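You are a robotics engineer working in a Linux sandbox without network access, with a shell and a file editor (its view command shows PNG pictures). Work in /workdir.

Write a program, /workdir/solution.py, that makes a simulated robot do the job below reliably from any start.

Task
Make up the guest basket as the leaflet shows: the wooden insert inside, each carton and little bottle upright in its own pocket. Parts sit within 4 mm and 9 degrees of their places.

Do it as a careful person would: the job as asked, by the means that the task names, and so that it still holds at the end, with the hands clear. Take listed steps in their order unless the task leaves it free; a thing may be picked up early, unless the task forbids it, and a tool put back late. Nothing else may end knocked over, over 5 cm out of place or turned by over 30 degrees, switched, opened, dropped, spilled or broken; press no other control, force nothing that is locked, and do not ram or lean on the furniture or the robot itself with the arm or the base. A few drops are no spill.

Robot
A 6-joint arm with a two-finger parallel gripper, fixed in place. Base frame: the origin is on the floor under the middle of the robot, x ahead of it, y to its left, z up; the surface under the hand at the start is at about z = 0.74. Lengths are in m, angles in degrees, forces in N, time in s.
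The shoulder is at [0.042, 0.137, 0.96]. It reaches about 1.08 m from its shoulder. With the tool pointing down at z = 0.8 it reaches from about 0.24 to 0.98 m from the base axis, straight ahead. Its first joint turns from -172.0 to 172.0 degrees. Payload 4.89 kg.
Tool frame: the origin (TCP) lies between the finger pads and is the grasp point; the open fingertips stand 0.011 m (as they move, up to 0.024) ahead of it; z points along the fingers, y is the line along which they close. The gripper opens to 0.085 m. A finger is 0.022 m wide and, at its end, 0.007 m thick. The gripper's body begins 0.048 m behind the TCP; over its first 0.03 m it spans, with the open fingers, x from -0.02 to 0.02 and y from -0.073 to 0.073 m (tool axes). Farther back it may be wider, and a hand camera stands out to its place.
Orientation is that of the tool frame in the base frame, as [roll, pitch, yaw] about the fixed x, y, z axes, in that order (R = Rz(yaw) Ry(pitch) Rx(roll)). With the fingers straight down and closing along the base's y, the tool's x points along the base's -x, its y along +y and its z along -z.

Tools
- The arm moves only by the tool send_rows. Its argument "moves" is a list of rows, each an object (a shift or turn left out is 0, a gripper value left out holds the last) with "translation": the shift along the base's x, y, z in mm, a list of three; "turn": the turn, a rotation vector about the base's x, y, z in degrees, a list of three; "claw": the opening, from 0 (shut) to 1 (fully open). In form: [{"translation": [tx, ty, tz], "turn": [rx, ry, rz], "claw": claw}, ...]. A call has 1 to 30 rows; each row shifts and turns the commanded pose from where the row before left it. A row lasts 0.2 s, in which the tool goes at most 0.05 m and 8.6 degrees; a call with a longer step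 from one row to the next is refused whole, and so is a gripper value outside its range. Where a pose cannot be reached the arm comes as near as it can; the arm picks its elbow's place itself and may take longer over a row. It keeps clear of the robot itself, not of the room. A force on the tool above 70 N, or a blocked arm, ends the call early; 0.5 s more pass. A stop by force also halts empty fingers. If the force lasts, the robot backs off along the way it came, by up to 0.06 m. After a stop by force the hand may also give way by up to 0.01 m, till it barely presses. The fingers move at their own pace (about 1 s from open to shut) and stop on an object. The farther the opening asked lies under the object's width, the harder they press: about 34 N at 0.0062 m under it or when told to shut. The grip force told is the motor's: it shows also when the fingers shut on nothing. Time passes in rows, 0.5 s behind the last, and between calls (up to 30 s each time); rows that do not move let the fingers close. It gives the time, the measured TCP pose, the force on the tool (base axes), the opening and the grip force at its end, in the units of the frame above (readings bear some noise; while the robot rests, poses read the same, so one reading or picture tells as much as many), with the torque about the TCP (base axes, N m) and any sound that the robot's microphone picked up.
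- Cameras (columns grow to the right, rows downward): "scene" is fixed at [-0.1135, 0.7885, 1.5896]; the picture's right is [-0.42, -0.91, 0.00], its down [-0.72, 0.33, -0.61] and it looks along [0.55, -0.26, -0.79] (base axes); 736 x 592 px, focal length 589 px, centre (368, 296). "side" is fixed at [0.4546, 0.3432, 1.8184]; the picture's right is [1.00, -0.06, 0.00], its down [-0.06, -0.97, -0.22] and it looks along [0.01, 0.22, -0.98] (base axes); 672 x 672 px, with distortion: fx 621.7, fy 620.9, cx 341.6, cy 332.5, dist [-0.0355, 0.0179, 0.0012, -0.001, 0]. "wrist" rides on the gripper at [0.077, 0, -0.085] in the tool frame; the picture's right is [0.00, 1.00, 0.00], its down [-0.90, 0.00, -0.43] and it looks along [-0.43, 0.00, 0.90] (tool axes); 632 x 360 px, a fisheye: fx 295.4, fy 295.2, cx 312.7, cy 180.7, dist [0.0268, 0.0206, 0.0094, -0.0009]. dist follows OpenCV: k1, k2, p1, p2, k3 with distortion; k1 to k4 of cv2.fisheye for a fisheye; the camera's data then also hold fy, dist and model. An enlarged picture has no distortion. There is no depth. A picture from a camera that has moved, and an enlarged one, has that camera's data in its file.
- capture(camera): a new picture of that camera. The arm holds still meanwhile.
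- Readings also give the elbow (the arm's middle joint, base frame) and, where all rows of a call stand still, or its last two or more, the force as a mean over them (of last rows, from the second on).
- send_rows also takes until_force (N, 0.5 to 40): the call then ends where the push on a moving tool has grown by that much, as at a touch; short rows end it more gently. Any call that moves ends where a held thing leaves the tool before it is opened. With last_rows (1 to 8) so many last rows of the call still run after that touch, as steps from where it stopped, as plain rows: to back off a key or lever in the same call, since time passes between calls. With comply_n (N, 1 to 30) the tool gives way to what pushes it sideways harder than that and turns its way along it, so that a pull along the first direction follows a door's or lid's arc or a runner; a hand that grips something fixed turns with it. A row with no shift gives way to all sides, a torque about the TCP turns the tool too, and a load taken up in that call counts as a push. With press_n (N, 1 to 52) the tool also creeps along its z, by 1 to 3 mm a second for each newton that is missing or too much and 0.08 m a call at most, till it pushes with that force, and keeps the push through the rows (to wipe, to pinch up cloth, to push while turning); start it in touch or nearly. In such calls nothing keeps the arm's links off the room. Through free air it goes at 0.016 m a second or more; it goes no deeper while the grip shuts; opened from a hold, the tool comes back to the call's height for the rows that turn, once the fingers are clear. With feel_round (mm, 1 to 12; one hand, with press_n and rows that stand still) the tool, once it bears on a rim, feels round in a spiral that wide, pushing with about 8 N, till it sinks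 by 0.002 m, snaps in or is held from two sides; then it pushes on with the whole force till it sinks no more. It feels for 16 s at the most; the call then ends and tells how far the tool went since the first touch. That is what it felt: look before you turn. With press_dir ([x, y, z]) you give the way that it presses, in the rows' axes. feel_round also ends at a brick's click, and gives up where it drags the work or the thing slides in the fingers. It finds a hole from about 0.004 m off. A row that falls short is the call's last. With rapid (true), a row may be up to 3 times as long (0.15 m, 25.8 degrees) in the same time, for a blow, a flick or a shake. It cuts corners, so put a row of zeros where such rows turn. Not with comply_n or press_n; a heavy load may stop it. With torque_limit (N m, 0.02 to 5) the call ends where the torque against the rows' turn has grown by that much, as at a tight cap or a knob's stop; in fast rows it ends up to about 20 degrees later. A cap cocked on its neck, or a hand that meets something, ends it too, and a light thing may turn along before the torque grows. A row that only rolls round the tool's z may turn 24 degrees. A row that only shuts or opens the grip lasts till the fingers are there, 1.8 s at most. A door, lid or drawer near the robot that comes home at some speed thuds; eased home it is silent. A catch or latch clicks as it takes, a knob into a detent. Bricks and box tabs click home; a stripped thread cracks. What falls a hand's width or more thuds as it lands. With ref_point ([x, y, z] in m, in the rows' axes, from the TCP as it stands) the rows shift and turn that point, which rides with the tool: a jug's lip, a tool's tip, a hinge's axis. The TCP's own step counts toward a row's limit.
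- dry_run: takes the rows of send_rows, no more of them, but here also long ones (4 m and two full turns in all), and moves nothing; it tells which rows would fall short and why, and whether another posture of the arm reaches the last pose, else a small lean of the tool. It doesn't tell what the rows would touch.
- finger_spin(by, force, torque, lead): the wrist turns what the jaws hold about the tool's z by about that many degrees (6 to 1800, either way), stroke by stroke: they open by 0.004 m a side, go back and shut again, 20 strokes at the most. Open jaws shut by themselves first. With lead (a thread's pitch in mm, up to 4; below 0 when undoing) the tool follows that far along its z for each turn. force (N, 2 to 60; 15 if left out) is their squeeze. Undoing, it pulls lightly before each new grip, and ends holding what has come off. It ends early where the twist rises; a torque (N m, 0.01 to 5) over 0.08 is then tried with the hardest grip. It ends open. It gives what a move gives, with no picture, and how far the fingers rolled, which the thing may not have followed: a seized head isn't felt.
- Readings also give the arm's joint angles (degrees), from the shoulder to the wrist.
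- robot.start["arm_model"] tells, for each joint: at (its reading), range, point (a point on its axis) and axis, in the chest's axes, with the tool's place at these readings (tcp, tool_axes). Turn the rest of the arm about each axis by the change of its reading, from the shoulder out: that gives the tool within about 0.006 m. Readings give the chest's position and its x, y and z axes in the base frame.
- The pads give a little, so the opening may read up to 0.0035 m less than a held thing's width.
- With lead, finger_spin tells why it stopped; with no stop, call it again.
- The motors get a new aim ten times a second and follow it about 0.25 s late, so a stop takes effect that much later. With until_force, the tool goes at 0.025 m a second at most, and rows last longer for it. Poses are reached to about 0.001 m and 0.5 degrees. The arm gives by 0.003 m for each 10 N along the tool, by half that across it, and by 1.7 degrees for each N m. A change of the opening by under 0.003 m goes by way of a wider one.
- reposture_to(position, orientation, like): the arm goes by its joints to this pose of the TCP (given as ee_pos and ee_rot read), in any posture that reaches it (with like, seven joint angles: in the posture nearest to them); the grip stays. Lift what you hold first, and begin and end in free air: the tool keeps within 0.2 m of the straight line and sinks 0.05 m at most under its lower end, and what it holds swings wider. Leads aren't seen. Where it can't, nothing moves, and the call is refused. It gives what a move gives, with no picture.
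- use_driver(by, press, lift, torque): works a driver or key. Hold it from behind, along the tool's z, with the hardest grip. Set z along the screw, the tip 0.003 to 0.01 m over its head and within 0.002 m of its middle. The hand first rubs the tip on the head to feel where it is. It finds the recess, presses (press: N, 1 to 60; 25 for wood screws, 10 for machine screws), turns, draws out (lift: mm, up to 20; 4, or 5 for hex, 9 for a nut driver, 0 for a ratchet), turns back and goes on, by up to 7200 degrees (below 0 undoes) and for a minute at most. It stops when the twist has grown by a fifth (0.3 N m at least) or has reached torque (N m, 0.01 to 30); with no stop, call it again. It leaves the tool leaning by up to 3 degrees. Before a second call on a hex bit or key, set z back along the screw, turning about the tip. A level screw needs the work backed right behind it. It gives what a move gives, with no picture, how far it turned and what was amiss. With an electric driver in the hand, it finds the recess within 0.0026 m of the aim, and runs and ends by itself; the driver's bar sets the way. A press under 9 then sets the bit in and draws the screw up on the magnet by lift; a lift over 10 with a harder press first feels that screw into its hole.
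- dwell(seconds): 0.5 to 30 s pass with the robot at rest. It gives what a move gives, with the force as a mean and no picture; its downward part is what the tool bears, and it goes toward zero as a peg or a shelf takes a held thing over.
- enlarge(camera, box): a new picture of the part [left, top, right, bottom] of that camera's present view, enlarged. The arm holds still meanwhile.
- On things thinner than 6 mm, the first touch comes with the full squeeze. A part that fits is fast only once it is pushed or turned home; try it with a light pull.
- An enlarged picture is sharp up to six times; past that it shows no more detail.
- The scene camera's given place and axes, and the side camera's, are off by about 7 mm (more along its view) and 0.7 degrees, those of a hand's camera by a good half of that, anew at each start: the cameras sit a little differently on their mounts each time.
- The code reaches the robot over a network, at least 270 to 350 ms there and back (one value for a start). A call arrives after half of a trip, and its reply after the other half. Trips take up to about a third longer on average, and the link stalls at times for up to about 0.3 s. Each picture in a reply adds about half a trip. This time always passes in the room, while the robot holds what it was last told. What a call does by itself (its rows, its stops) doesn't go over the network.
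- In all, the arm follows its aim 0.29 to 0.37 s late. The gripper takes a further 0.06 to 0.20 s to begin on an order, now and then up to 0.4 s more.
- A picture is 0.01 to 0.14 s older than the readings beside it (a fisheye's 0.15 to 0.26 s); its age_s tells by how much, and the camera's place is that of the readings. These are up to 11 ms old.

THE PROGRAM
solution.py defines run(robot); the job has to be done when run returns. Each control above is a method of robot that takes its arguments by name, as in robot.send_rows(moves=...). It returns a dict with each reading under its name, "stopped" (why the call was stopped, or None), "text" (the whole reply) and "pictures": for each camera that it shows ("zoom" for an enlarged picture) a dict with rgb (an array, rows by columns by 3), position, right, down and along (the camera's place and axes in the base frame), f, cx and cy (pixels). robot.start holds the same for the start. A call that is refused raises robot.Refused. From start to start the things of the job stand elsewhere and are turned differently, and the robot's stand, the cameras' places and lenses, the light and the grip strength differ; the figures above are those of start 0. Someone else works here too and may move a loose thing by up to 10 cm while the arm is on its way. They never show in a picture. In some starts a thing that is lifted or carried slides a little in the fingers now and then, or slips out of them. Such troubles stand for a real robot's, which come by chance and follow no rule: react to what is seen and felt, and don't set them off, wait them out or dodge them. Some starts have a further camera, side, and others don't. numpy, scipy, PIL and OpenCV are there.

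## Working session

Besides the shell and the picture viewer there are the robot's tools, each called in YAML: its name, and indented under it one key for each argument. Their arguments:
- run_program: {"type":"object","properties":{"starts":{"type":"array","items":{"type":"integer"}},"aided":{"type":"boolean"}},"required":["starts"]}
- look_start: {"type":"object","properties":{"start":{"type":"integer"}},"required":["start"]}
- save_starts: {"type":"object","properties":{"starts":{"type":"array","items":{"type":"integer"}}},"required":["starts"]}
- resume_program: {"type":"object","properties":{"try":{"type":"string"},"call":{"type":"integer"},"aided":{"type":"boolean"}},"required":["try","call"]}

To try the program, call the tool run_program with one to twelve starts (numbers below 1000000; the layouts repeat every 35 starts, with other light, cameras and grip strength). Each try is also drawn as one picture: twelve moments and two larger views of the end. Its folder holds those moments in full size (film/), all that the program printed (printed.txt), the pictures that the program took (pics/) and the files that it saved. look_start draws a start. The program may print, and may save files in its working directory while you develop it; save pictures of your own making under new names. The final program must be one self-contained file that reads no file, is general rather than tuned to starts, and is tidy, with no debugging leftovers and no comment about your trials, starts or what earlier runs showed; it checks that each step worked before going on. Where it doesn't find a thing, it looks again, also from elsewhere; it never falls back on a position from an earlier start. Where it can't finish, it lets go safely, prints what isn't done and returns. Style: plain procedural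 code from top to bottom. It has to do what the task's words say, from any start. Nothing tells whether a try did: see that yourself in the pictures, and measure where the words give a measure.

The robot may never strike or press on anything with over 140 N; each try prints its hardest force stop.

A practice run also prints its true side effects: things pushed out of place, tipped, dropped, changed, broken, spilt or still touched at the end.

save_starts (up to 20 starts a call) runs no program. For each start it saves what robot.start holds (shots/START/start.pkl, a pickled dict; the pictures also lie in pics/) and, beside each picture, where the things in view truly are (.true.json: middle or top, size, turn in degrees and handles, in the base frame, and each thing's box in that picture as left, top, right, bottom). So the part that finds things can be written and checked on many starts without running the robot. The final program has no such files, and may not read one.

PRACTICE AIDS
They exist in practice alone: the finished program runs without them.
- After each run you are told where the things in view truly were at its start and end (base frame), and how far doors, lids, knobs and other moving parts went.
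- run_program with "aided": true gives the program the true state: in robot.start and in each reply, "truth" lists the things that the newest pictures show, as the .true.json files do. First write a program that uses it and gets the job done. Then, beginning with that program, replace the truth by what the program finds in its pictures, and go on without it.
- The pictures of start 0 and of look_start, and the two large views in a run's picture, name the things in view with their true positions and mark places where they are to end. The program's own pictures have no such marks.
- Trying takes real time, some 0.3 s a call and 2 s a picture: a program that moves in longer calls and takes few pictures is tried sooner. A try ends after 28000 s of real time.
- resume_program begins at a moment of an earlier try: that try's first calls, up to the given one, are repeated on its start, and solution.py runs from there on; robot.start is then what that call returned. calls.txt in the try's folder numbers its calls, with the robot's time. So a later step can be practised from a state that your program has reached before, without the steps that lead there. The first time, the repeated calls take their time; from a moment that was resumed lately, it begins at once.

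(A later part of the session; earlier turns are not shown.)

run_program:
  starts: [1024,1025,1026,1027,1028,1029,1030,1031,1032,1033,1034,1035]

```text
start 1024: the program ran to its end; ended at 473 s after 236 calls; force stops 0; side effects: none; picture: runs/033_start1024/film.png
truly, at the start (base frame, m): guest basket middle [0.492, 0.56, 0.784], turned -42.0 degrees; wooden insert middle [0.345, 0.781, 0.773], turned -27.0 degrees; guest soap carton middle [0.471, 0.266, 0.766], turned 122.0 degrees; shower cap carton middle [0.757, 0.557, 0.776], turned 4.0 degrees; dental kit carton middle [0.616, 0.274, 0.748], turned 49.0 degrees; comb carton middle [0.691, 0.347, 0.748], turned 58.0 degrees; guest shampoo miniature middle [0.1, 0.807, 0.767], turned 155.0 degrees; guest conditioner miniature middle [0.143, 0.835, 0.767], turned -155.0 degrees; guest bath gel miniature middle [0.233, 0.931, 0.767], turned 120.0 degrees; guest lotion miniature middle [0.223, 0.448, 0.767], turned 41.0 degrees
truly, at the end (base frame, m): guest basket middle [0.493, 0.56, 0.784], turned -42.0 degrees; wooden insert middle [0.493, 0.56, 0.778], turned -43.0 degrees; guest soap carton middle [0.472, 0.596, 0.775], turned 137.0 degrees; shower cap carton middle [0.532, 0.54, 0.785], turned -43.0 degrees; dental kit carton middle [0.509, 0.61, 0.845], turned -43.0 degrees; comb carton middle [0.541, 0.582, 0.845], turned -43.0 degrees; guest shampoo miniature middle [0.443, 0.574, 0.776], turned 167.0 degrees; guest conditioner miniature middle [0.449, 0.536, 0.776], turned -157.0 degrees; guest bath gel miniature middle [0.473, 0.513, 0.776], turned 6.0 degrees; guest lotion miniature middle [0.512, 0.51, 0.776], turned -29.0 degrees; leaflet middle [0.648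, 0.83, 0.873], turned -38.0 degrees
The guest basket is made up.

start 1025: the program ran to its end; ended at 527 s after 269 calls; force stops 0; side effects: none; picture: runs/033_start1025/film.png
truly, at the start (base frame, m): guest basket middle [0.397, 0.441, 0.784], turned -139.0 degrees; wooden insert middle [0.307, 0.694, 0.773], turned 32.0 degrees; guest soap carton middle [0.536, 0.556, 0.766], turned 42.0 degrees; shower cap carton middle [0.574, 0.495, 0.776], turned -68.0 degrees; dental kit carton middle [0.536, 0.254, 0.748], turned 45.0 degrees; comb carton middle [0.67, 0.325, 0.748], turned 61.0 degrees; guest shampoo miniature middle [0.259, 0.547, 0.767], turned -49.0 degrees; guest conditioner miniature middle [0.053, 0.698, 0.767], turned 113.0 degrees; guest bath gel miniature middle [0.254, 0.868, 0.767], turned 31.0 degrees; guest lotion miniature middle [0.198, 0.581, 0.767], turned 157.0 degrees
truly, at the end (base frame, m): guest basket middle [0.397, 0.441, 0.784], turned -139.0 degrees; wooden insert middle [0.396, 0.441, 0.778], turned 40.0 degrees; guest soap carton middle [0.358, 0.423, 0.775], turned 40.0 degrees; shower cap carton middle [0.419, 0.476, 0.785], turned -140.0 degrees; dental kit carton middle [0.348, 0.463, 0.845], turned -140.0 degrees; comb carton middle [0.38, 0.49, 0.845], turned -140.0 degrees; guest shampoo miniature middle [0.377, 0.391, 0.776], turned -44.0 degrees; guest conditioner miniature middle [0.415, 0.394, 0.776], turned 58.0 degrees; guest bath gel miniature middle [0.44, 0.415, 0.776], turned -5.0 degrees; guest lotion miniature middle [0.447, 0.452, 0.776], turned 165.0 degrees
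The guest basket is made up.

start 1026: the program ran to its end; ended at 481 s after 242 calls; force stops 0; side effects: none; picture: runs/033_start1026/film.png
truly, at the start (base frame, m): guest basket middle [0.312, 0.434, 0.784], turned -136.0 degrees; wooden insert middle [0.376, 0.773, 0.773], turned -45.0 degrees; guest soap carton middle [0.722, 0.422, 0.766], turned 112.0 degrees; shower cap carton middle [0.843, 0.606, 0.776], turned -87.0 degrees; dental kit carton middle [0.517, 0.3, 0.748], turned 14.0 degrees; comb carton middle [0.651, 0.353, 0.748], turned 61.0 degrees; guest shampoo miniature middle [0.239, 0.593, 0.767], turned -101.0 degrees; guest conditioner miniature middle [0.535, 0.592, 0.767], turned 163.0 degrees; guest bath gel miniature middle [0.155, 0.693, 0.767], turned -114.0 degrees; guest lotion miniature middle [0.509, 0.666, 0.767], turned -36.0 degrees
truly, at the end (base frame, m): guest basket middle [0.312, 0.434, 0.784], turned -136.0 degrees; wooden insert middle [0.312, 0.435, 0.778], turned 43.0 degrees; guest soap carton middle [0.275, 0.415, 0.775], turned 43.0 degrees; shower cap carton middle [0.333, 0.472, 0.785], turned 43.0 degrees; dental kit carton middle [0.263, 0.454, 0.845], turned -136.0 degrees; comb carton middle [0.294, 0.483, 0.845], turned 43.0 degrees; guest shampoo miniature middle [0.295, 0.385, 0.776], turned -110.0 degrees; guest conditioner miniature middle [0.333, 0.388, 0.776], turned 155.0 degrees; guest bath gel miniature middle [0.357, 0.411, 0.776], turned -144.0 degrees; guest lotion miniature middle [0.364, 0.449, 0.776], turned -31.0 degrees
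The guest basket is made up.

start 1027: the program ran to its end; ended at 461 s after 232 calls; force stops 0; side effects: none; picture: runs/033_start1027/film.png
truly, at the start (base frame, m): guest basket middle [0.582, 0.536, 0.784], turned -134.0 degrees; wooden insert middle [0.487, 0.754, 0.773], turned -47.0 degrees; guest soap carton middle [0.727, 0.178, 0.766], turned -130.0 degrees; shower cap carton middle [0.564, 0.327, 0.776], turned -65.0 degrees; dental kit carton middle [0.731, 0.298, 0.748], turned 42.0 degrees; comb carton middle [0.789, 0.336, 0.748], turned 46.0 degrees; guest shampoo miniature middle [0.377, 0.682, 0.767], turned -11.0 degrees; guest conditioner miniature middle [0.39, 0.466, 0.767], turned -100.0 degrees; guest bath gel miniature middle [0.316, 0.674, 0.767], turned 139.0 degrees; guest lotion miniature middle [0.493, 0.91, 0.767], turned 119.0 degrees
truly, at the end (base frame, m): guest basket middle [0.582, 0.536, 0.784], turned -134.0 degrees; wooden insert middle [0.582, 0.536, 0.778], turned -135.0 degrees; guest soap carton middle [0.619, 0.558, 0.775], turned -134.0 degrees; shower cap carton middle [0.562, 0.499, 0.785], turned 45.0 degrees; dental kit carton middle [0.633, 0.518, 0.845], turned 45.0 degrees; comb carton middle [0.602, 0.488, 0.845], turned 44.0 degrees; guest shampoo miniature middle [0.598, 0.586, 0.776], turned -6.0 degrees; guest conditioner miniature middle [0.56, 0.582, 0.776], turned -94.0 degrees; guest bath gel miniature middle [0.536, 0.559, 0.776], turned 137.0 degrees; guest lotion miniature middle [0.531, 0.52, 0.776], turned -28.0 degrees
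The guest basket is made up.

start 1028: the program ran to its end; ended at 474 s after 239 calls; force stops 0; side effects: none; picture: runs/033_start1028/film.png
truly, at the start (base frame, m): guest basket middle [0.391, 0.586, 0.784], turned -43.0 degrees; wooden insert middle [0.283, 0.804, 0.773], turned -134.0 degrees; guest soap carton middle [0.693, 0.534, 0.766], turned -127.0 degrees; shower cap carton middle [0.644, 0.618, 0.776], turned -47.0 degrees; dental kit carton middle [0.468, 0.305, 0.748], turned 33.0 degrees; comb carton middle [0.63, 0.414, 0.748], turned 27.0 degrees; guest shampoo miniature middle [0.176, 0.93, 0.767], turned -39.0 degrees; guest conditioner miniature middle [0.06, 0.714, 0.767], turned 147.0 degrees; guest bath gel miniature middle [0.09, 0.79, 0.767], turned 37.0 degrees; guest lotion miniature middle [0.227, 0.91, 0.767], turned 80.0 degrees
truly, at the end (base frame, m): guest basket middle [0.391, 0.586, 0.784], turned -43.0 degrees; wooden insert middle [0.391, 0.585, 0.778], turned -43.0 degrees; guest soap carton middle [0.369, 0.623, 0.775], turned -43.0 degrees; shower cap carton middle [0.429, 0.566, 0.785], turned -43.0 degrees; dental kit carton middle [0.406, 0.636, 0.845], turned -43.0 degrees; comb carton middle [0.438, 0.607, 0.845], turned -43.0 degrees; guest shampoo miniature middle [0.34, 0.6, 0.776], turned -34.0 degrees; guest conditioner miniature middle [0.346, 0.561, 0.776], turned 142.0 degrees; guest bath gel miniature middle [0.37, 0.54, 0.776], turned -67.0 degrees; guest lotion miniature middle [0.409, 0.536, 0.776], turned 23.0 degrees
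The guest basket is made up.

start 1029: the program ran to its end; ended at 649 s after 304 calls; force stops 0; side effects: none; picture: runs/033_start1029/film.png
truly, at the start (base frame, m): guest basket middle [0.469, 0.508, 0.784], turned -135.0 degrees; wooden insert middle [0.291, 0.703, 0.773], turned -67.0 degrees; guest soap carton middle [0.592, 0.645, 0.766], turned -93.0 degrees; shower cap carton middle [0.712, 0.541, 0.776], turned 108.0 degrees; dental kit carton middle [0.607, 0.261, 0.748], turned 29.0 degrees; comb carton middle [0.68, 0.41, 0.748], turned 73.0 degrees; guest shampoo miniature middle [0.176, 0.624, 0.767], turned -131.0 degrees; guest conditioner miniature middle [0.273, 0.414, 0.767], turned 119.0 degrees; guest bath gel miniature middle [0.387, 0.356, 0.767], turned -149.0 degrees; guest lotion miniature middle [0.142, 0.765, 0.767], turned -28.0 degrees
truly, at the end (base frame, m): guest basket middle [0.469, 0.508, 0.784], turned -135.0 degrees; wooden insert middle [0.469, 0.509, 0.778], turned -136.0 degrees; guest soap carton middle [0.507, 0.529, 0.775], turned 44.0 degrees; shower cap carton middle [0.447, 0.472, 0.785], turned 44.0 degrees; dental kit carton middle [0.518, 0.49, 0.845], turned 44.0 degrees; comb carton middle [0.488, 0.46, 0.845], turned -136.0 degrees; guest shampoo miniature middle [0.486, 0.559, 0.776], turned -125.0 degrees; guest conditioner miniature middle [0.447, 0.553, 0.776], turned 124.0 degrees; guest bath gel miniature middle [0.424, 0.532, 0.776], turned -152.0 degrees; guest lotion miniature middle [0.418, 0.493, 0.776], turned -41.0 degrees
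The guest basket is made up.

start 1030: the program ran to its end; ended at 547 s after 276 calls; force stops 0; side effects: none; picture: runs/033_start1030/film.png
truly, at the start (base frame, m): guest basket middle [0.552, 0.544, 0.784], turned 46.0 degrees; wooden insert middle [0.399, 0.764, 0.773], turned -33.0 degrees; guest soap carton middle [0.752, 0.569, 0.766], turned -29.0 degrees; shower cap carton middle [0.805, 0.404, 0.776], turned 50.0 degrees; dental kit carton middle [0.656, 0.251, 0.748], turned 73.0 degrees; comb carton middle [0.737, 0.361, 0.748], turned 48.0 degrees; guest shampoo miniature middle [0.317, 0.56, 0.767], turned 9.0 degrees; guest conditioner miniature middle [0.187, 0.797, 0.767], turned 64.0 degrees; guest bath gel miniature middle [0.346, 0.618, 0.767], turned -126.0 degrees; guest lotion miniature middle [0.199, 0.651, 0.767], turned 165.0 degrees
truly, at the end (base frame, m): guest basket middle [0.552, 0.545, 0.784], turned 46.0 degrees; wooden insert middle [0.551, 0.545, 0.778], turned -134.0 degrees; guest soap carton middle [0.588, 0.566, 0.775], turned 46.0 degrees; shower cap carton middle [0.532, 0.507, 0.785], turned 46.0 degrees; dental kit carton middle [0.601, 0.528, 0.845], turned 46.0 degrees; comb carton middle [0.572, 0.498, 0.845], turned -134.0 degrees; guest shampoo miniature middle [0.567, 0.596, 0.776], turned 9.0 degrees; guest conditioner miniature middle [0.528, 0.59, 0.776], turned 24.0 degrees; guest bath gel miniature middle [0.506, 0.567, 0.776], turned -133.0 degrees; guest lotion miniature middle [0.502, 0.528, 0.776], turned 172.0 degrees
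The guest basket is made up.

start 1031: the program ran to its end; ended at 493 s after 257 calls; force stops 0; side effects: none; picture: runs/033_start1031/film.png
truly, at the start (base frame, m): guest basket middle [0.609, 0.583, 0.784], turned 43.0 degrees; wooden insert middle [0.432, 0.863, 0.773], turned 31.0 degrees; guest soap carton middle [0.792, 0.448, 0.766], turned -121.0 degrees; shower cap carton middle [0.886, 0.445, 0.776], turned 70.0 degrees; dental kit carton middle [0.646, 0.288, 0.748], turned 71.0 degrees; comb carton middle [0.739, 0.384, 0.748], turned 41.0 degrees; guest shampoo miniature middle [0.32, 0.727, 0.767], turned -137.0 degrees; guest conditioner miniature middle [0.228, 0.859, 0.767], turned 159.0 degrees; guest bath gel miniature middle [0.412, 0.596, 0.767], turned -102.0 degrees; guest lotion miniature middle [0.45, 0.648, 0.767], turned 65.0 degrees
truly, at the end (base frame, m): guest basket middle [0.609, 0.583, 0.784], turned 43.0 degrees; wooden insert middle [0.609, 0.584, 0.778], turned 43.0 degrees; guest soap carton middle [0.57, 0.565, 0.775], turned -137.0 degrees; shower cap carton middle [0.631, 0.62, 0.785], turned 43.0 degrees; dental kit carton middle [0.559, 0.604, 0.845], turned -137.0 degrees; comb carton middle [0.59, 0.633, 0.845], turned 43.0 degrees; guest shampoo miniature middle [0.591, 0.534, 0.776], turned -132.0 degrees; guest conditioner miniature middle [0.63, 0.537, 0.776], turned 127.0 degrees; guest bath gel miniature middle [0.652, 0.559, 0.776], turned -97.0 degrees; guest lotion miniature middle [0.66, 0.598, 0.776], turned 59.0 degrees
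The guest basket is made up.

start 1032: the program ran to its end; ended at 567 s after 288 calls; force stops 0; side effects: none; picture: runs/033_start1032/film.png
truly, at the start (base frame, m): guest basket middle [0.551, 0.542, 0.784], turned -45.0 degrees; wooden insert middle [0.128, 0.782, 0.773], turned 60.0 degrees; guest soap carton middle [0.604, 0.726, 0.766], turned -71.0 degrees; shower cap carton middle [0.829, 0.476, 0.776], turned 36.0 degrees; dental kit carton middle [0.614, 0.255, 0.748], turned 72.0 degrees; comb carton middle [0.719, 0.34, 0.748], turned 41.0 degrees; guest shampoo miniature middle [0.442, 0.679, 0.767], turned -64.0 degrees; guest conditioner miniature middle [0.377, 0.775, 0.767], turned -29.0 degrees; guest bath gel miniature middle [0.461, 0.379, 0.767], turned 55.0 degrees; guest lotion miniature middle [0.321, 0.61, 0.767], turned 53.0 degrees
truly, at the end (base frame, m): guest basket middle [0.551, 0.542, 0.784], turned -45.0 degrees; wooden insert middle [0.551, 0.541, 0.778], turned -45.0 degrees; guest soap carton middle [0.532, 0.579, 0.775], turned -45.0 degrees; shower cap carton middle [0.589, 0.52, 0.785], turned -45.0 degrees; dental kit carton middle [0.569, 0.591, 0.845], turned -45.0 degrees; comb carton middle [0.599, 0.561, 0.845], turned -45.0 degrees; guest shampoo miniature middle [0.502, 0.557, 0.776], turned -70.0 degrees; guest conditioner miniature middle [0.507, 0.519, 0.776], turned -31.0 degrees; guest bath gel miniature middle [0.53, 0.497, 0.776], turned 0.0 degrees; guest lotion miniature middle [0.567, 0.49, 0.776], turned -11.0 degrees; leaflet middle [0.771, 0.77, 0.873], turned -45.0 degrees
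The guest basket is made up.

start 1033: the program ran to its end; ended at 540 s after 276 calls; force stops 0; side effects: none; picture: runs/033_start1033/film.png
truly, at the start (base frame, m): guest basket middle [0.503, 0.704, 0.784], turned -42.0 degrees; wooden insert middle [0.364, 0.909, 0.773], turned -45.0 degrees; guest soap carton middle [0.731, 0.553, 0.766], turned 6.0 degrees; shower cap carton middle [0.617, 0.355, 0.776], turned 65.0 degrees; dental kit carton middle [0.623, 0.469, 0.748], turned 49.0 degrees; comb carton middle [0.671, 0.512, 0.748], turned 48.0 degrees; guest shampoo miniature middle [0.208, 0.735, 0.767], turned 23.0 degrees; guest conditioner miniature middle [0.204, 0.904, 0.767], turned 87.0 degrees; guest bath gel miniature middle [0.358, 0.589, 0.767], turned 18.0 degrees; guest lotion miniature middle [0.289, 0.739, 0.767], turned -74.0 degrees
truly, at the end (base frame, m): guest basket middle [0.503, 0.704, 0.784], turned -42.0 degrees; wooden insert middle [0.503, 0.705, 0.778], turned -42.0 degrees; guest soap carton middle [0.481, 0.742, 0.775], turned -42.0 degrees; shower cap carton middle [0.542, 0.686, 0.785], turned -42.0 degrees; dental kit carton middle [0.518, 0.756, 0.845], turned -41.0 degrees; comb carton middle [0.55, 0.728, 0.845], turned -42.0 degrees; guest shampoo miniature middle [0.452, 0.719, 0.776], turned 52.0 degrees; guest conditioner miniature middle [0.459, 0.68, 0.776], turned 84.0 degrees; guest bath gel miniature middle [0.483, 0.658, 0.776], turned 100.0 degrees; guest lotion miniature middle [0.522, 0.656, 0.776], turned -138.0 degrees; leaflet middle [0.608, 0.986, 0.873], turned -35.0 degrees
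The guest basket is made up.

start 1034: the program ran to its end; ended at 506 s after 265 calls; force stops 0; side effects: none; picture: runs/033_start1034/film.png
truly, at the start (base frame, m): guest basket middle [0.355, 0.539, 0.784], turned -135.0 degrees; wooden insert middle [0.161, 0.866, 0.773], turned 80.0 degrees; guest soap carton middle [0.818, 0.599, 0.766], turned 26.0 degrees; shower cap carton middle [0.498, 0.346, 0.776], turned -148.0 degrees; dental kit carton middle [0.55, 0.401, 0.748], turned 49.0 degrees; comb carton middle [0.69, 0.491, 0.748], turned 29.0 degrees; guest shampoo miniature middle [0.435, 0.726, 0.767], turned 23.0 degrees; guest conditioner miniature middle [0.182, 0.623, 0.767], turned -175.0 degrees; guest bath gel miniature middle [0.239, 0.704, 0.767], turned -132.0 degrees; guest lotion miniature middle [0.108, 0.528, 0.767], turned 118.0 degrees
truly, at the end (base frame, m): guest basket middle [0.355, 0.539, 0.784], turned -135.0 degrees; wooden insert middle [0.354, 0.538, 0.778], turned 45.0 degrees; guest soap carton middle [0.316, 0.518, 0.775], turned 45.0 degrees; shower cap carton middle [0.374, 0.575, 0.785], turned -135.0 degrees; dental kit carton middle [0.304, 0.557, 0.845], turned -135.0 degrees; comb carton middle [0.334, 0.586, 0.845], turned -135.0 degrees; guest shampoo miniature middle [0.337, 0.489, 0.776], turned 25.0 degrees; guest conditioner miniature middle [0.375, 0.493, 0.776], turned 146.0 degrees; guest bath gel miniature middle [0.398, 0.516, 0.776], turned -133.0 degrees; guest lotion miniature middle [0.405, 0.554, 0.776], turned 117.0 degrees
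The guest basket is made up.

start 1035: the program ran to its end; ended at 511 s after 255 calls; force stops 0; side effects: none; picture: runs/033_start1035/film.png
truly, at the start (base frame, m): guest basket middle [0.306, 0.471, 0.784], turned 128.0 degrees; wooden insert middle [0.369, 0.783, 0.773], turned 114.0 degrees; guest soap carton middle [0.739, 0.545, 0.766], turned 24.0 degrees; shower cap carton middle [0.427, 0.268, 0.776], turned -124.0 degrees; dental kit carton middle [0.537, 0.318, 0.748], turned 48.0 degrees; comb carton middle [0.682, 0.448, 0.748], turned 42.0 degrees; guest shampoo miniature middle [0.195, 0.749, 0.767], turned 71.0 degrees; guest conditioner miniature middle [0.145, 0.587, 0.767], turned 58.0 degrees; guest bath gel miniature middle [0.424, 0.338, 0.767], turned 38.0 degrees; guest lotion miniature middle [0.157, 0.831, 0.767], turned 60.0 degrees
truly, at the end (base frame, m): guest basket middle [0.306, 0.471, 0.784], turned 128.0 degrees; wooden insert middle [0.306, 0.471, 0.778], turned -53.0 degrees; guest soap carton middle [0.291, 0.511, 0.775], turned 127.0 degrees; shower cap carton middle [0.34, 0.447, 0.785], turned -53.0 degrees; dental kit carton middle [0.33, 0.518, 0.845], turned -53.0 degrees; comb carton middle [0.356, 0.484, 0.845], turned -53.0 degrees; guest shampoo miniature middle [0.259, 0.495, 0.776], turned 80.0 degrees; guest conditioner miniature middle [0.259, 0.455, 0.776], turned 58.0 degrees; guest bath gel miniature middle [0.277, 0.43, 0.776], turned 62.0 degrees; guest lotion miniature middle [0.316, 0.42, 0.776], turned -27.0 degrees
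The guest basket is made up.
```

```bash
cd /workdir && cat > tmp/measure.py <<'E'
# rows: start; basket x y yaw; insert x y z yaw; soap, cap, dental, comb (x y z yaw); 4 bottles (x y z)
import sys,numpy as np
P=[(-41,12,775),(41,12,785),(-22.5,48,845),(20.5,48,845),(-47,-24,776),(-16,-48,776),(16,-48,776),(47,-24,776)]
w=lambda a:abs((a+90)%180-90)
for l in sys.stdin:
    v=[float(x) for x in l.replace(';',' ').split()]
    if not v: continue
    s,b,i,r=int(v[0]),v[1:4],v[4:8],v[8:]; assert len(r)==28,(s,len(r))
    parts=[r[4*k:4*k+4] for k in range(4)]+[r[16+3*k:19+3*k] for k in range(4)]
    def errs(o,yaw):
        c,sn=np.cos(np.radians(yaw)),np.sin(np.radians(yaw))
        return [np.linalg.norm(np.array(p[:3])-(o[0]+c*x-sn*y,o[1]+sn*x+c*y,z)) for p,(x,y,z) in zip(parts,P)]
    by=b[2] if abs((b[2]-i[3]+180)%360-180)<90 else b[2]+180
    print(s,'insert %.1f mm %.0f deg | parts vs insert %.1f mm %.0f deg | vs basket %.1f mm'%(np.linalg.norm(np.array(i[:3])-(b[0],b[1],778)),w(i[3]-b[2]),max(errs(i,i[3])),max(w(p[3]-i[3]) for p in parts[:4]),max(errs(b,by))))
E
python3 tmp/measure.py <<'E'
1024 493 560 -42; 493 560 778 -43; 472 596 775 137; 532 540 785 -43; 509 610 845 -43; 541 582 845 -43; 443 574 776; 449 536 776; 473 513 776; 512 510 776
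1025 397 441 -139; 396 441 778 40; 358 423 775 40; 419 476 785 -140; 348 463 845 -140; 380 490 845 -140; 377 391 776; 415 394 776; 440 415 776; 447 452 776
1026 312 434 -136; 312 435 778 43; 275 415 775 43; 333 472 785 43; 263 454 845 -136; 294 483 845 43; 295 385 776; 333 388 776; 357 411 776; 364 449 776
1027 582 536 -134; 582 536 778 -135; 619 558 775 -134; 562 499 785 45; 633 518 845 45; 602 488 845 44; 598 586 776; 560 582 776; 536 559 776; 531 520 776
1028 391 586 -43; 391 585 778 -43; 369 623 775 -43; 429 566 785 -43; 406 636 845 -43; 438 607 845 -43; 340 600 776; 346 561 776; 370 540 776; 409 536 776
1029 469 508 -135; 469 509 778 -136; 507 529 775 44; 447 472 785 44; 518 490 845 44; 488 460 845 -136; 486 559 776; 447 553 776; 424 532 776; 418 493 776
1030 552 545 46; 551 545 778 -134; 588 566 775 46; 532 507 785 46; 601 528 845 46; 572 498 845 -134; 567 596 776; 528 590 776; 506 567 776; 502 528 776
1031 609 583 43; 609 584 778 43; 570 565 775 -137; 631 620 785 43; 559 604 845 -137; 590 633 845 43; 591 534 776; 630 537 776; 652 559 776; 660 598 776
1032 551 542 -45; 551 541 778 -45; 532 579 775 -45; 589 520 785 -45; 569 591 845 -45; 599 561 845 -45; 502 557 776; 507 519 776; 530 497 776; 567 490 776
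1033 503 704 -42; 503 705 778 -42; 481 742 775 -42; 542 686 785 -42; 518 756 845 -41; 550 728 845 -42; 452 719 776; 459 680 776; 483 658 776; 522 656 776
1034 355 539 -135; 354 538 778 45; 316 518 775 45; 374 575 785 -135; 304 557 845 -135; 334 586 845 -135; 337 489 776; 375 493 776; 398 516 776; 405 554 776
1035 306 471 128; 306 471 778 -53; 291 511 775 127; 340 447 785 -53; 330 518 845 -53; 356 484 845 -53; 259 495 776; 259 455 776; 277 430 776; 316 420 776
E
head -30 runs/033_start1029/calls.txt | cut -c1-200; for r in runs/033_*; do echo $r $(grep -c -i "left the tool" $r/calls.txt) $(grep -c -i thud $r/calls.txt); done
```

```text
1024 insert 0.0 mm 1 deg | parts vs insert 1.4 mm 0 deg | vs basket 1.6 mm
1025 insert 1.0 mm 1 deg | parts vs insert 2.1 mm 0 deg | vs basket 2.1 mm
1026 insert 1.0 mm 1 deg | parts vs insert 1.4 mm 1 deg | vs basket 1.6 mm
1027 insert 0.0 mm 1 deg | parts vs insert 1.6 mm 1 deg | vs basket 1.8 mm
1028 insert 1.0 mm 0 deg | parts vs insert 1.4 mm 0 deg | vs basket 1.4 mm
1029 insert 1.0 mm 1 deg | parts vs insert 1.7 mm 0 deg | vs basket 2.1 mm
1030 insert 1.0 mm 0 deg | parts vs insert 1.3 mm 0 deg | vs basket 1.2 mm
1031 insert 1.0 mm 0 deg | parts vs insert 1.6 mm 0 deg | vs basket 1.6 mm
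1032 insert 1.0 mm 0 deg | parts vs insert 2.1 mm 0 deg | vs basket 1.8 mm
1033 insert 1.0 mm 0 deg | parts vs insert 1.1 mm 1 deg | vs basket 2.1 mm
1034 insert 1.4 mm 0 deg | parts vs insert 1.6 mm 0 deg | vs basket 2.7 mm
1035 insert 0.0 mm 1 deg | parts vs insert 1.5 mm 0 deg | vs basket 1.9 mm
1 0.2 s enlarge
2 4.3 s send_rows
3 4.8 s enlarge
4 8.1 s send_rows
5 8.6 s enlarge
6 12.6 s send_rows
7 13.0 s enlarge
8 16.8 s send_rows
9 17.2 s enlarge
10 20.5 s send_rows
11 20.9 s enlarge
12 23.9 s send_rows
13 24.4 s enlarge
14 42.5 s send_rows
15 42.8 s enlarge
16 43.4 s enlarge
17 47.8 s send_rows
18 48.2 s enlarge
19 48.8 s enlarge
20 52.5 s send_rows
21 52.9 s enlarge
22 57.2 s send_rows
23 57.6 s enlarge
24 58.3 s enlarge
25 64.4 s send_rows
26 64.8 s enlarge
27 65.4 s enlarge
28 69.9 s send_rows
29 70.3 s enlarge
30 71.0 s enlarge
runs/033_start1024 0 0
runs/033_start1025 0 0
runs/033_start1026 0 0
runs/033_start1027 0 0
runs/033_start1028 0 0
runs/033_start1029 0 0
runs/033_start1030 0 0
runs/033_start1031 0 0
runs/033_start1032 0 0
runs/033_start1033 0 0
runs/033_start1034 0 0
runs/033_start1035 0 0
```

View /workdir/runs/033_start1029/film.png

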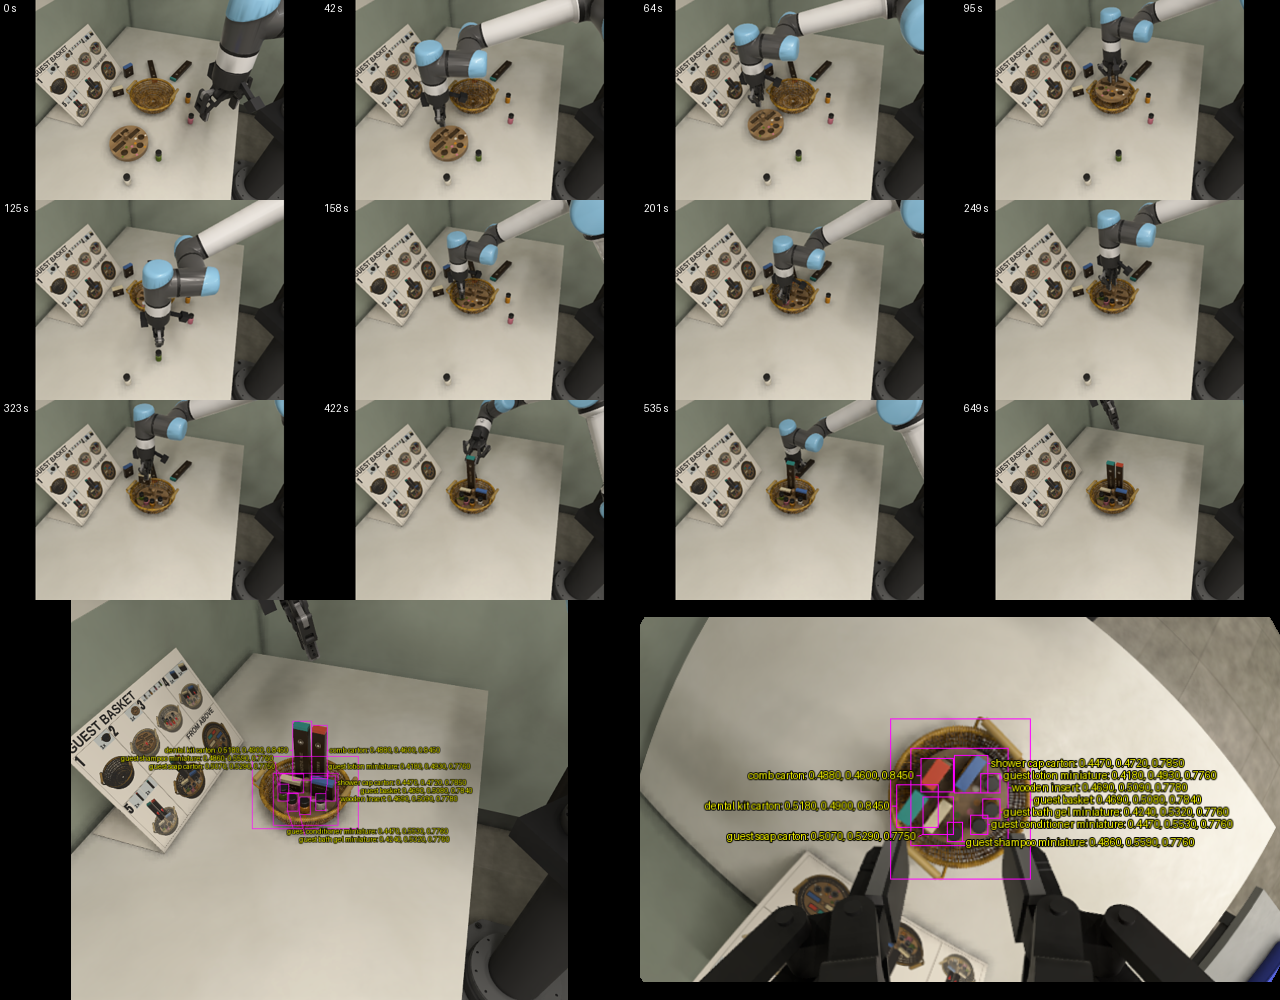

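run_program:
  starts: [1036,1037,1038,1039,1040,1041,1042,1043,1044,1045,1046,1047]

```text
start 1036: the program ran to its end; ended at 657 s after 323 calls; force stops 0; side effects: none; picture: runs/034_start1036/film.png
truly, at the start (base frame, m): guest basket middle [0.529, 0.662, 0.784], turned 26.0 degrees; wooden insert middle [0.411, 0.904, 0.773], turned -52.0 degrees; guest soap carton middle [0.736, 0.587, 0.766], turned -157.0 degrees; shower cap carton middle [0.974, 0.529, 0.776], turned 13.0 degrees; dental kit carton middle [0.606, 0.35, 0.748], turned 31.0 degrees; comb carton middle [0.771, 0.449, 0.748], turned 83.0 degrees; guest shampoo miniature middle [0.294, 0.599, 0.767], turned -101.0 degrees; guest conditioner miniature middle [0.246, 0.926, 0.767], turned -83.0 degrees; guest bath gel miniature middle [0.264, 0.682, 0.767], turned 141.0 degrees; guest lotion miniature middle [0.203, 0.779, 0.767], turned -36.0 degrees
truly, at the end (base frame, m): guest basket middle [0.529, 0.662, 0.784], turned 26.0 degrees; wooden insert middle [0.528, 0.661, 0.778], turned 27.0 degrees; guest soap carton middle [0.485, 0.654, 0.775], turned 27.0 degrees; shower cap carton middle [0.559, 0.691, 0.785], turned 27.0 degrees; dental kit carton middle [0.487, 0.693, 0.845], turned 27.0 degrees; comb carton middle [0.524, 0.713, 0.845], turned 27.0 degrees; guest shampoo miniature middle [0.497, 0.619, 0.776], turned -86.0 degrees; guest conditioner miniature middle [0.535, 0.612, 0.776], turned -136.0 degrees; guest bath gel miniature middle [0.564, 0.625, 0.776], turned 116.0 degrees; guest lotion miniature middle [0.582, 0.661, 0.776], turned -60.0 degrees
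The guest basket is made up.

start 1037: the program ran to its end; ended at 474 s after 232 calls; force stops 0; side effects: none; picture: runs/034_start1037/film.png
truly, at the start (base frame, m): guest basket middle [0.698, 0.098, 0.784], turned -92.0 degrees; wooden insert middle [0.705, 0.321, 0.773], turned -89.0 degrees; guest soap carton middle [0.909, -0.122, 0.766], turned -26.0 degrees; shower cap carton middle [0.798, -0.162, 0.776], turned 43.0 degrees; dental kit carton middle [0.472, -0.147, 0.748], turned -34.0 degrees; comb carton middle [0.627, -0.171, 0.748], turned 32.0 degrees; guest shampoo miniature middle [0.466, 0.419, 0.767], turned 8.0 degrees; guest conditioner miniature middle [0.577, 0.47, 0.767], turned 92.0 degrees; guest bath gel miniature middle [0.468, 0.494, 0.767], turned -134.0 degrees; guest lotion miniature middle [0.521, 0.137, 0.767], turned 108.0 degrees
truly, at the end (base frame, m): guest basket middle [0.698, 0.099, 0.784], turned -92.0 degrees; wooden insert middle [0.698, 0.099, 0.778], turned -92.0 degrees; guest soap carton middle [0.711, 0.139, 0.775], turned -92.0 degrees; shower cap carton middle [0.708, 0.058, 0.785], turned -92.0 degrees; dental kit carton middle [0.745, 0.119, 0.845], turned -92.0 degrees; comb carton middle [0.744, 0.077, 0.845], turned -92.0 degrees; guest shampoo miniature middle [0.676, 0.147, 0.776], turned 19.0 degrees; guest conditioner miniature middle [0.65, 0.117, 0.776], turned 99.0 degrees; guest bath gel miniature middle [0.65, 0.085, 0.776], turned 114.0 degrees; guest lotion miniature middle [0.672, 0.053, 0.776], turned 57.0 degrees; leaflet middle [0.95, 0.192, 0.873], turned -90.0 degrees
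The guest basket is made up.

start 1038: the program ran to its end; ended at 552 s after 275 calls; force stops 0; side effects: none; picture: runs/034_start1038/film.png
truly, at the start (base frame, m): guest basket middle [0.515, 0.566, 0.784], turned -50.0 degrees; wooden insert middle [0.371, 0.781, 0.773], turned 146.0 degrees; guest soap carton middle [0.661, 0.643, 0.766], turned -27.0 degrees; shower cap carton middle [0.749, 0.551, 0.776], turned 173.0 degrees; dental kit carton middle [0.532, 0.238, 0.748], turned 46.0 degrees; comb carton middle [0.67, 0.338, 0.748], turned 30.0 degrees; guest shampoo miniature middle [0.183, 0.792, 0.767], turned -164.0 degrees; guest conditioner miniature middle [0.325, 0.537, 0.767], turned 172.0 degrees; guest bath gel miniature middle [0.116, 0.762, 0.767], turned -44.0 degrees; guest lotion miniature middle [0.122, 0.536, 0.767], turned 88.0 degrees
truly, at the end (base frame, m): guest basket middle [0.515, 0.566, 0.784], turned -50.0 degrees; wooden insert middle [0.515, 0.566, 0.778], turned -50.0 degrees; guest soap carton middle [0.498, 0.605, 0.775], turned -50.0 degrees; shower cap carton middle [0.551, 0.543, 0.785], turned 130.0 degrees; dental kit carton middle [0.537, 0.614, 0.845], turned -51.0 degrees; comb carton middle [0.564, 0.581, 0.845], turned -50.0 degrees; guest shampoo miniature middle [0.467, 0.587, 0.776], turned -154.0 degrees; guest conditioner miniature middle [0.468, 0.548, 0.776], turned 175.0 degrees; guest bath gel miniature middle [0.489, 0.523, 0.776], turned -9.0 degrees; guest lotion miniature middle [0.527, 0.515, 0.776], turned 6.0 degrees
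The guest basket is made up.

start 1039: the program ran to its end; ended at 500 s after 255 calls; force stops 0; side effects: none; picture: runs/034_start1039/film.png
truly, at the start (base frame, m): guest basket middle [0.608, 0.537, 0.784], turned -45.0 degrees; wooden insert middle [0.444, 0.868, 0.773], turned -148.0 degrees; guest soap carton middle [0.717, 0.67, 0.766], turned -175.0 degrees; shower cap carton middle [0.804, 0.45, 0.776], turned 79.0 degrees; dental kit carton middle [0.618, 0.267, 0.748], turned 46.0 degrees; comb carton middle [0.73, 0.316, 0.748], turned 17.0 degrees; guest shampoo miniature middle [0.481, 0.724, 0.767], turned 157.0 degrees; guest conditioner miniature middle [0.429, 0.44, 0.767], turned -167.0 degrees; guest bath gel miniature middle [0.237, 0.695, 0.767], turned 37.0 degrees; guest lotion miniature middle [0.257, 0.758, 0.767], turned 11.0 degrees
truly, at the end (base frame, m): guest basket middle [0.608, 0.537, 0.784], turned -45.0 degrees; wooden insert middle [0.608, 0.538, 0.778], turned -45.0 degrees; guest soap carton middle [0.587, 0.575, 0.775], turned -45.0 degrees; shower cap carton middle [0.646, 0.518, 0.785], turned -45.0 degrees; dental kit carton middle [0.625, 0.588, 0.845], turned -45.0 degrees; comb carton middle [0.655, 0.558, 0.845], turned -45.0 degrees; guest shampoo miniature middle [0.557, 0.555, 0.776], turned -164.0 degrees; guest conditioner miniature middle [0.563, 0.516, 0.776], turned -128.0 degrees; guest bath gel miniature middle [0.586, 0.494, 0.776], turned -71.0 degrees; guest lotion miniature middle [0.625, 0.488, 0.776], turned -61.0 degrees; leaflet middle [0.823, 0.787, 0.873], turned -46.0 degrees
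The guest basket is made up.

start 1040: the program ran to its end; ended at 639 s after 302 calls; force stops 0; side effects: none; picture: runs/034_start1040/film.png
truly, at the start (base frame, m): guest basket middle [0.476, 0.608, 0.784], turned -47.0 degrees; wooden insert middle [0.307, 0.796, 0.773], turned 115.0 degrees; guest soap carton middle [0.472, 0.299, 0.766], turned -59.0 degrees; shower cap carton middle [0.412, 0.441, 0.776], turned -94.0 degrees; dental kit carton middle [0.58, 0.339, 0.748], turned 40.0 degrees; comb carton middle [0.641, 0.401, 0.748], turned 52.0 degrees; guest shampoo miniature middle [0.359, 0.486, 0.767], turned 135.0 degrees; guest conditioner miniature middle [0.332, 0.424, 0.767], turned -133.0 degrees; guest bath gel miniature middle [0.112, 0.686, 0.767], turned -100.0 degrees; guest lotion miniature middle [0.113, 0.825, 0.767], turned -36.0 degrees
truly, at the end (base frame, m): guest basket middle [0.477, 0.609, 0.784], turned -47.0 degrees; wooden insert middle [0.476, 0.609, 0.778], turned -47.0 degrees; guest soap carton middle [0.457, 0.647, 0.775], turned -47.0 degrees; shower cap carton middle [0.513, 0.587, 0.785], turned 133.0 degrees; dental kit carton middle [0.496, 0.659, 0.845], turned -47.0 degrees; comb carton middle [0.525, 0.628, 0.845], turned -47.0 degrees; guest shampoo miniature middle [0.427, 0.628, 0.776], turned -155.0 degrees; guest conditioner miniature middle [0.431, 0.588, 0.776], turned -89.0 degrees; guest bath gel miniature middle [0.452, 0.565, 0.776], turned -50.0 degrees; guest lotion miniature middle [0.491, 0.559, 0.776], turned -118.0 degrees; leaflet middle [0.563, 0.889, 0.873], turned -47.0 degrees
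The guest basket is made up.

start 1041: the program ran to its end; ended at 578 s after 304 calls; force stops 0; side effects: none; picture: runs/034_start1041/film.png
truly, at the start (base frame, m): guest basket middle [0.401, 0.378, 0.784], turned -134.0 degrees; wooden insert middle [0.424, 0.786, 0.773], turned -59.0 degrees; guest soap carton middle [0.464, 0.611, 0.766], turned 72.0 degrees; shower cap carton middle [0.607, 0.553, 0.776], turned 49.0 degrees; dental kit carton middle [0.66, 0.285, 0.748], turned 48.0 degrees; comb carton middle [0.737, 0.364, 0.748], turned 19.0 degrees; guest shampoo miniature middle [0.173, 0.542, 0.767], turned 8.0 degrees; guest conditioner miniature middle [0.302, 0.648, 0.767], turned 71.0 degrees; guest bath gel miniature middle [0.536, 0.463, 0.767], turned 169.0 degrees; guest lotion miniature middle [0.172, 0.635, 0.767], turned 179.0 degrees
truly, at the end (base frame, m): guest basket middle [0.4, 0.378, 0.784], turned -134.0 degrees; wooden insert middle [0.402, 0.376, 0.778], turned -135.0 degrees; guest soap carton middle [0.439, 0.396, 0.775], turned 45.0 degrees; shower cap carton middle [0.381, 0.339, 0.785], turned 45.0 degrees; dental kit carton middle [0.451, 0.359, 0.845], turned 45.0 degrees; comb carton middle [0.422, 0.328, 0.845], turned -135.0 degrees; guest shampoo miniature middle [0.418, 0.426, 0.776], turned 11.0 degrees; guest conditioner miniature middle [0.38, 0.421, 0.776], turned 41.0 degrees; guest bath gel miniature middle [0.357, 0.398, 0.776], turned 161.0 degrees; guest lotion miniature middle [0.352, 0.36, 0.776], turned 161.0 degrees
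The guest basket is made up.

start 1042: the program ran to its end; ended at 501 s after 259 calls; force stops 0; side effects: none; picture: runs/034_start1042/film.png
truly, at the start (base frame, m): guest basket middle [0.436, 0.63, 0.784], turned 39.0 degrees; wooden insert middle [0.33, 0.932, 0.773], turned -147.0 degrees; guest soap carton middle [0.364, 0.353, 0.766], turned -95.0 degrees; shower cap carton middle [0.748, 0.362, 0.776], turned 84.0 degrees; dental kit carton middle [0.571, 0.368, 0.748], turned 36.0 degrees; comb carton middle [0.612, 0.459, 0.748], turned 60.0 degrees; guest shampoo miniature middle [0.248, 0.472, 0.767], turned -151.0 degrees; guest conditioner miniature middle [0.302, 0.717, 0.767], turned -165.0 degrees; guest bath gel miniature middle [0.175, 0.909, 0.767], turned -115.0 degrees; guest lotion miniature middle [0.247, 0.657, 0.767], turned 54.0 degrees
truly, at the end (base frame, m): guest basket middle [0.436, 0.63, 0.784], turned 39.0 degrees; wooden insert middle [0.436, 0.629, 0.778], turned -142.0 degrees; guest soap carton middle [0.475, 0.645, 0.775], turned -142.0 degrees; shower cap carton middle [0.411, 0.595, 0.785], turned 38.0 degrees; dental kit carton middle [0.483, 0.606, 0.845], turned -142.0 degrees; comb carton middle [0.449, 0.579, 0.845], turned 38.0 degrees; guest shampoo miniature middle [0.459, 0.677, 0.776], turned -145.0 degrees; guest conditioner miniature middle [0.418, 0.677, 0.776], turned 158.0 degrees; guest bath gel miniature middle [0.394, 0.658, 0.776], turned -152.0 degrees; guest lotion miniature middle [0.385, 0.62, 0.776], turned 56.0 degrees
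The guest basket is made up.

start 1043: the program ran to its end; ended at 540 s after 277 calls; force stops 0; side effects: none; picture: runs/034_start1043/film.png
truly, at the start (base frame, m): guest basket middle [0.754, -0.069, 0.784], turned 91.0 degrees; wooden insert middle [0.646, 0.205, 0.773], turned -89.0 degrees; guest soap carton middle [0.844, -0.385, 0.766], turned -49.0 degrees; shower cap carton middle [0.902, -0.313, 0.776], turned 76.0 degrees; dental kit carton middle [0.528, -0.301, 0.748], turned -11.0 degrees; comb carton middle [0.741, -0.324, 0.748], turned -4.0 degrees; guest shampoo miniature middle [0.857, 0.27, 0.767], turned -40.0 degrees; guest conditioner miniature middle [0.637, 0.326, 0.767], turned 31.0 degrees; guest bath gel miniature middle [0.53, -0.119, 0.767], turned -176.0 degrees; guest lotion miniature middle [0.497, -0.018, 0.767], turned 19.0 degrees
truly, at the end (base frame, m): guest basket middle [0.757, -0.099, 0.784], turned 97.0 degrees; wooden insert middle [0.756, -0.099, 0.778], turned -82.0 degrees; guest soap carton middle [0.762, -0.058, 0.775], turned -82.0 degrees; shower cap carton middle [0.774, -0.138, 0.785], turned 97.0 degrees; dental kit carton middle [0.8, -0.071, 0.845], turned -82.0 degrees; comb carton middle [0.805, -0.113, 0.845], turned -82.0 degrees; guest shampoo miniature middle [0.726, -0.056, 0.776], turned -101.0 degrees; guest conditioner miniature middle [0.705, -0.089, 0.776], turned 29.0 degrees; guest bath gel miniature middle [0.711, -0.121, 0.776], turned 146.0 degrees; guest lotion miniature middle [0.738, -0.149, 0.776], turned -9.0 degrees; leaflet middle [1.025, 0.011, 0.873], turned -87.0 degrees
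The guest basket is made up.

start 1044: the program ran to its end; ended at 507 s after 255 calls; force stops 0; side effects: none; picture: runs/034_start1044/film.png
truly, at the start (base frame, m): guest basket middle [0.502, 0.573, 0.784], turned -45.0 degrees; wooden insert middle [0.394, 0.798, 0.773], turned -36.0 degrees; guest soap carton middle [0.723, 0.487, 0.766], turned -80.0 degrees; shower cap carton middle [0.618, 0.689, 0.776], turned 38.0 degrees; dental kit carton middle [0.585, 0.307, 0.748], turned 48.0 degrees; comb carton middle [0.669, 0.352, 0.748], turned 35.0 degrees; guest shampoo miniature middle [0.336, 0.525, 0.767], turned 115.0 degrees; guest conditioner miniature middle [0.291, 0.625, 0.767], turned -116.0 degrees; guest bath gel miniature middle [0.13, 0.798, 0.767], turned -13.0 degrees; guest lotion miniature middle [0.274, 0.532, 0.767], turned -36.0 degrees
truly, at the end (base frame, m): guest basket middle [0.502, 0.573, 0.784], turned -45.0 degrees; wooden insert middle [0.501, 0.574, 0.778], turned -45.0 degrees; guest soap carton middle [0.48, 0.611, 0.775], turned -45.0 degrees; shower cap carton middle [0.538, 0.553, 0.785], turned -45.0 degrees; dental kit carton middle [0.519, 0.624, 0.845], turned -45.0 degrees; comb carton middle [0.549, 0.594, 0.845], turned -45.0 degrees; guest shampoo miniature middle [0.451, 0.59, 0.776], turned 147.0 degrees; guest conditioner miniature middle [0.456, 0.552, 0.776], turned -122.0 degrees; guest bath gel miniature middle [0.478, 0.529, 0.776], turned -118.0 degrees; guest lotion miniature middle [0.517, 0.523, 0.776], turned -109.0 degrees
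The guest basket is made up.

start 1045: the program ran to its end; ended at 472 s after 243 calls; force stops 0; side effects: none; picture: runs/034_start1045/film.png
truly, at the start (base frame, m): guest basket middle [0.542, 0.545, 0.784], turned -44.0 degrees; wooden insert middle [0.386, 0.717, 0.773], turned -43.0 degrees; guest soap carton middle [0.427, 0.274, 0.766], turned -47.0 degrees; shower cap carton middle [0.79, 0.511, 0.776], turned 151.0 degrees; dental kit carton middle [0.694, 0.261, 0.748], turned 41.0 degrees; comb carton middle [0.76, 0.359, 0.748], turned 74.0 degrees; guest shampoo miniature middle [0.421, 0.904, 0.767], turned 137.0 degrees; guest conditioner miniature middle [0.217, 0.632, 0.767], turned 25.0 degrees; guest bath gel miniature middle [0.473, 0.405, 0.767], turned 140.0 degrees; guest lotion miniature middle [0.304, 0.451, 0.767], turned 178.0 degrees
truly, at the end (base frame, m): guest basket middle [0.541, 0.545, 0.784], turned -44.0 degrees; wooden insert middle [0.54, 0.544, 0.778], turned -44.0 degrees; guest soap carton middle [0.52, 0.581, 0.775], turned -44.0 degrees; shower cap carton middle [0.577, 0.524, 0.785], turned 136.0 degrees; dental kit carton middle [0.558, 0.594, 0.845], turned -44.0 degrees; comb carton middle [0.588, 0.564, 0.845], turned -44.0 degrees; guest shampoo miniature middle [0.49, 0.56, 0.776], turned 137.0 degrees; guest conditioner miniature middle [0.495, 0.52, 0.776], turned 24.0 degrees; guest bath gel miniature middle [0.518, 0.499, 0.776], turned 87.0 degrees; guest lotion miniature middle [0.557, 0.495, 0.776], turned 129.0 degrees; leaflet middle [0.688, 0.802, 0.873], turned -36.0 degrees
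The guest basket is made up.

start 1046: the program ran to its end; ended at 497 s after 256 calls; force stops 0; side effects: none; picture: runs/034_start1046/film.png
truly, at the start (base frame, m): guest basket middle [0.679, 0.325, 0.784], turned -45.0 degrees; wooden insert middle [0.556, 0.516, 0.773], turned -44.0 degrees; guest soap carton middle [0.874, 0.214, 0.766], turned -48.0 degrees; shower cap carton middle [0.757, 0.444, 0.776], turned 129.0 degrees; dental kit carton middle [0.786, 0.05, 0.748], turned 56.0 degrees; comb carton middle [0.839, 0.131, 0.748], turned 55.0 degrees; guest shampoo miniature middle [0.498, 0.686, 0.767], turned -56.0 degrees; guest conditioner miniature middle [0.426, 0.391, 0.767], turned 92.0 degrees; guest bath gel miniature middle [0.617, 0.158, 0.767], turned -88.0 degrees; guest lotion miniature middle [0.442, 0.626, 0.767], turned -26.0 degrees
truly, at the end (base frame, m): guest basket middle [0.679, 0.325, 0.784], turned -45.0 degrees; wooden insert middle [0.679, 0.325, 0.778], turned -46.0 degrees; guest soap carton middle [0.659, 0.363, 0.775], turned -45.0 degrees; shower cap carton middle [0.717, 0.304, 0.785], turned 135.0 degrees; dental kit carton middle [0.698, 0.375, 0.845], turned -46.0 degrees; comb carton middle [0.727, 0.344, 0.845], turned -46.0 degrees; guest shampoo miniature middle [0.629, 0.343, 0.776], turned -121.0 degrees; guest conditioner miniature middle [0.633, 0.303, 0.776], turned 131.0 degrees; guest bath gel miniature middle [0.657, 0.28, 0.776], turned -123.0 degrees; guest lotion miniature middle [0.695, 0.274, 0.776], turned -81.0 degrees; leaflet middle [0.88, 0.563, 0.873], turned -44.0 degrees
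The guest basket is made up.

start 1047: the program ran to its end; ended at 509 s after 256 calls; force stops 0; side effects: none; picture: runs/034_start1047/film.png
truly, at the start (base frame, m): guest basket middle [0.502, 0.593, 0.784], turned -48.0 degrees; wooden insert middle [0.218, 0.766, 0.773], turned 134.0 degrees; guest soap carton middle [0.354, 0.511, 0.766], turned 77.0 degrees; shower cap carton middle [0.82, 0.427, 0.776], turned 104.0 degrees; dental kit carton middle [0.588, 0.27, 0.748], turned 38.0 degrees; comb carton middle [0.677, 0.39, 0.748], turned 39.0 degrees; guest shampoo miniature middle [0.402, 0.367, 0.767], turned -83.0 degrees; guest conditioner miniature middle [0.223, 0.591, 0.767], turned 35.0 degrees; guest bath gel miniature middle [0.38, 0.459, 0.767], turned 120.0 degrees; guest lotion miniature middle [0.015, 0.74, 0.767], turned -21.0 degrees
truly, at the end (base frame, m): guest basket middle [0.502, 0.593, 0.784], turned -48.0 degrees; wooden insert middle [0.502, 0.593, 0.778], turned -48.0 degrees; guest soap carton middle [0.484, 0.631, 0.775], turned 132.0 degrees; shower cap carton middle [0.538, 0.571, 0.785], turned -48.0 degrees; dental kit carton middle [0.523, 0.642, 0.845], turned -48.0 degrees; comb carton middle [0.551, 0.61, 0.845], turned -48.0 degrees; guest shampoo miniature middle [0.454, 0.612, 0.776], turned -38.0 degrees; guest conditioner miniature middle [0.456, 0.573, 0.776], turned 38.0 degrees; guest bath gel miniature middle [0.477, 0.55, 0.776], turned -121.0 degrees; guest lotion miniature middle [0.516, 0.542, 0.776], turned -119.0 degrees; leaflet middle [0.696, 0.766, 0.873], turned -45.0 degrees
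The guest basket is made up.
```

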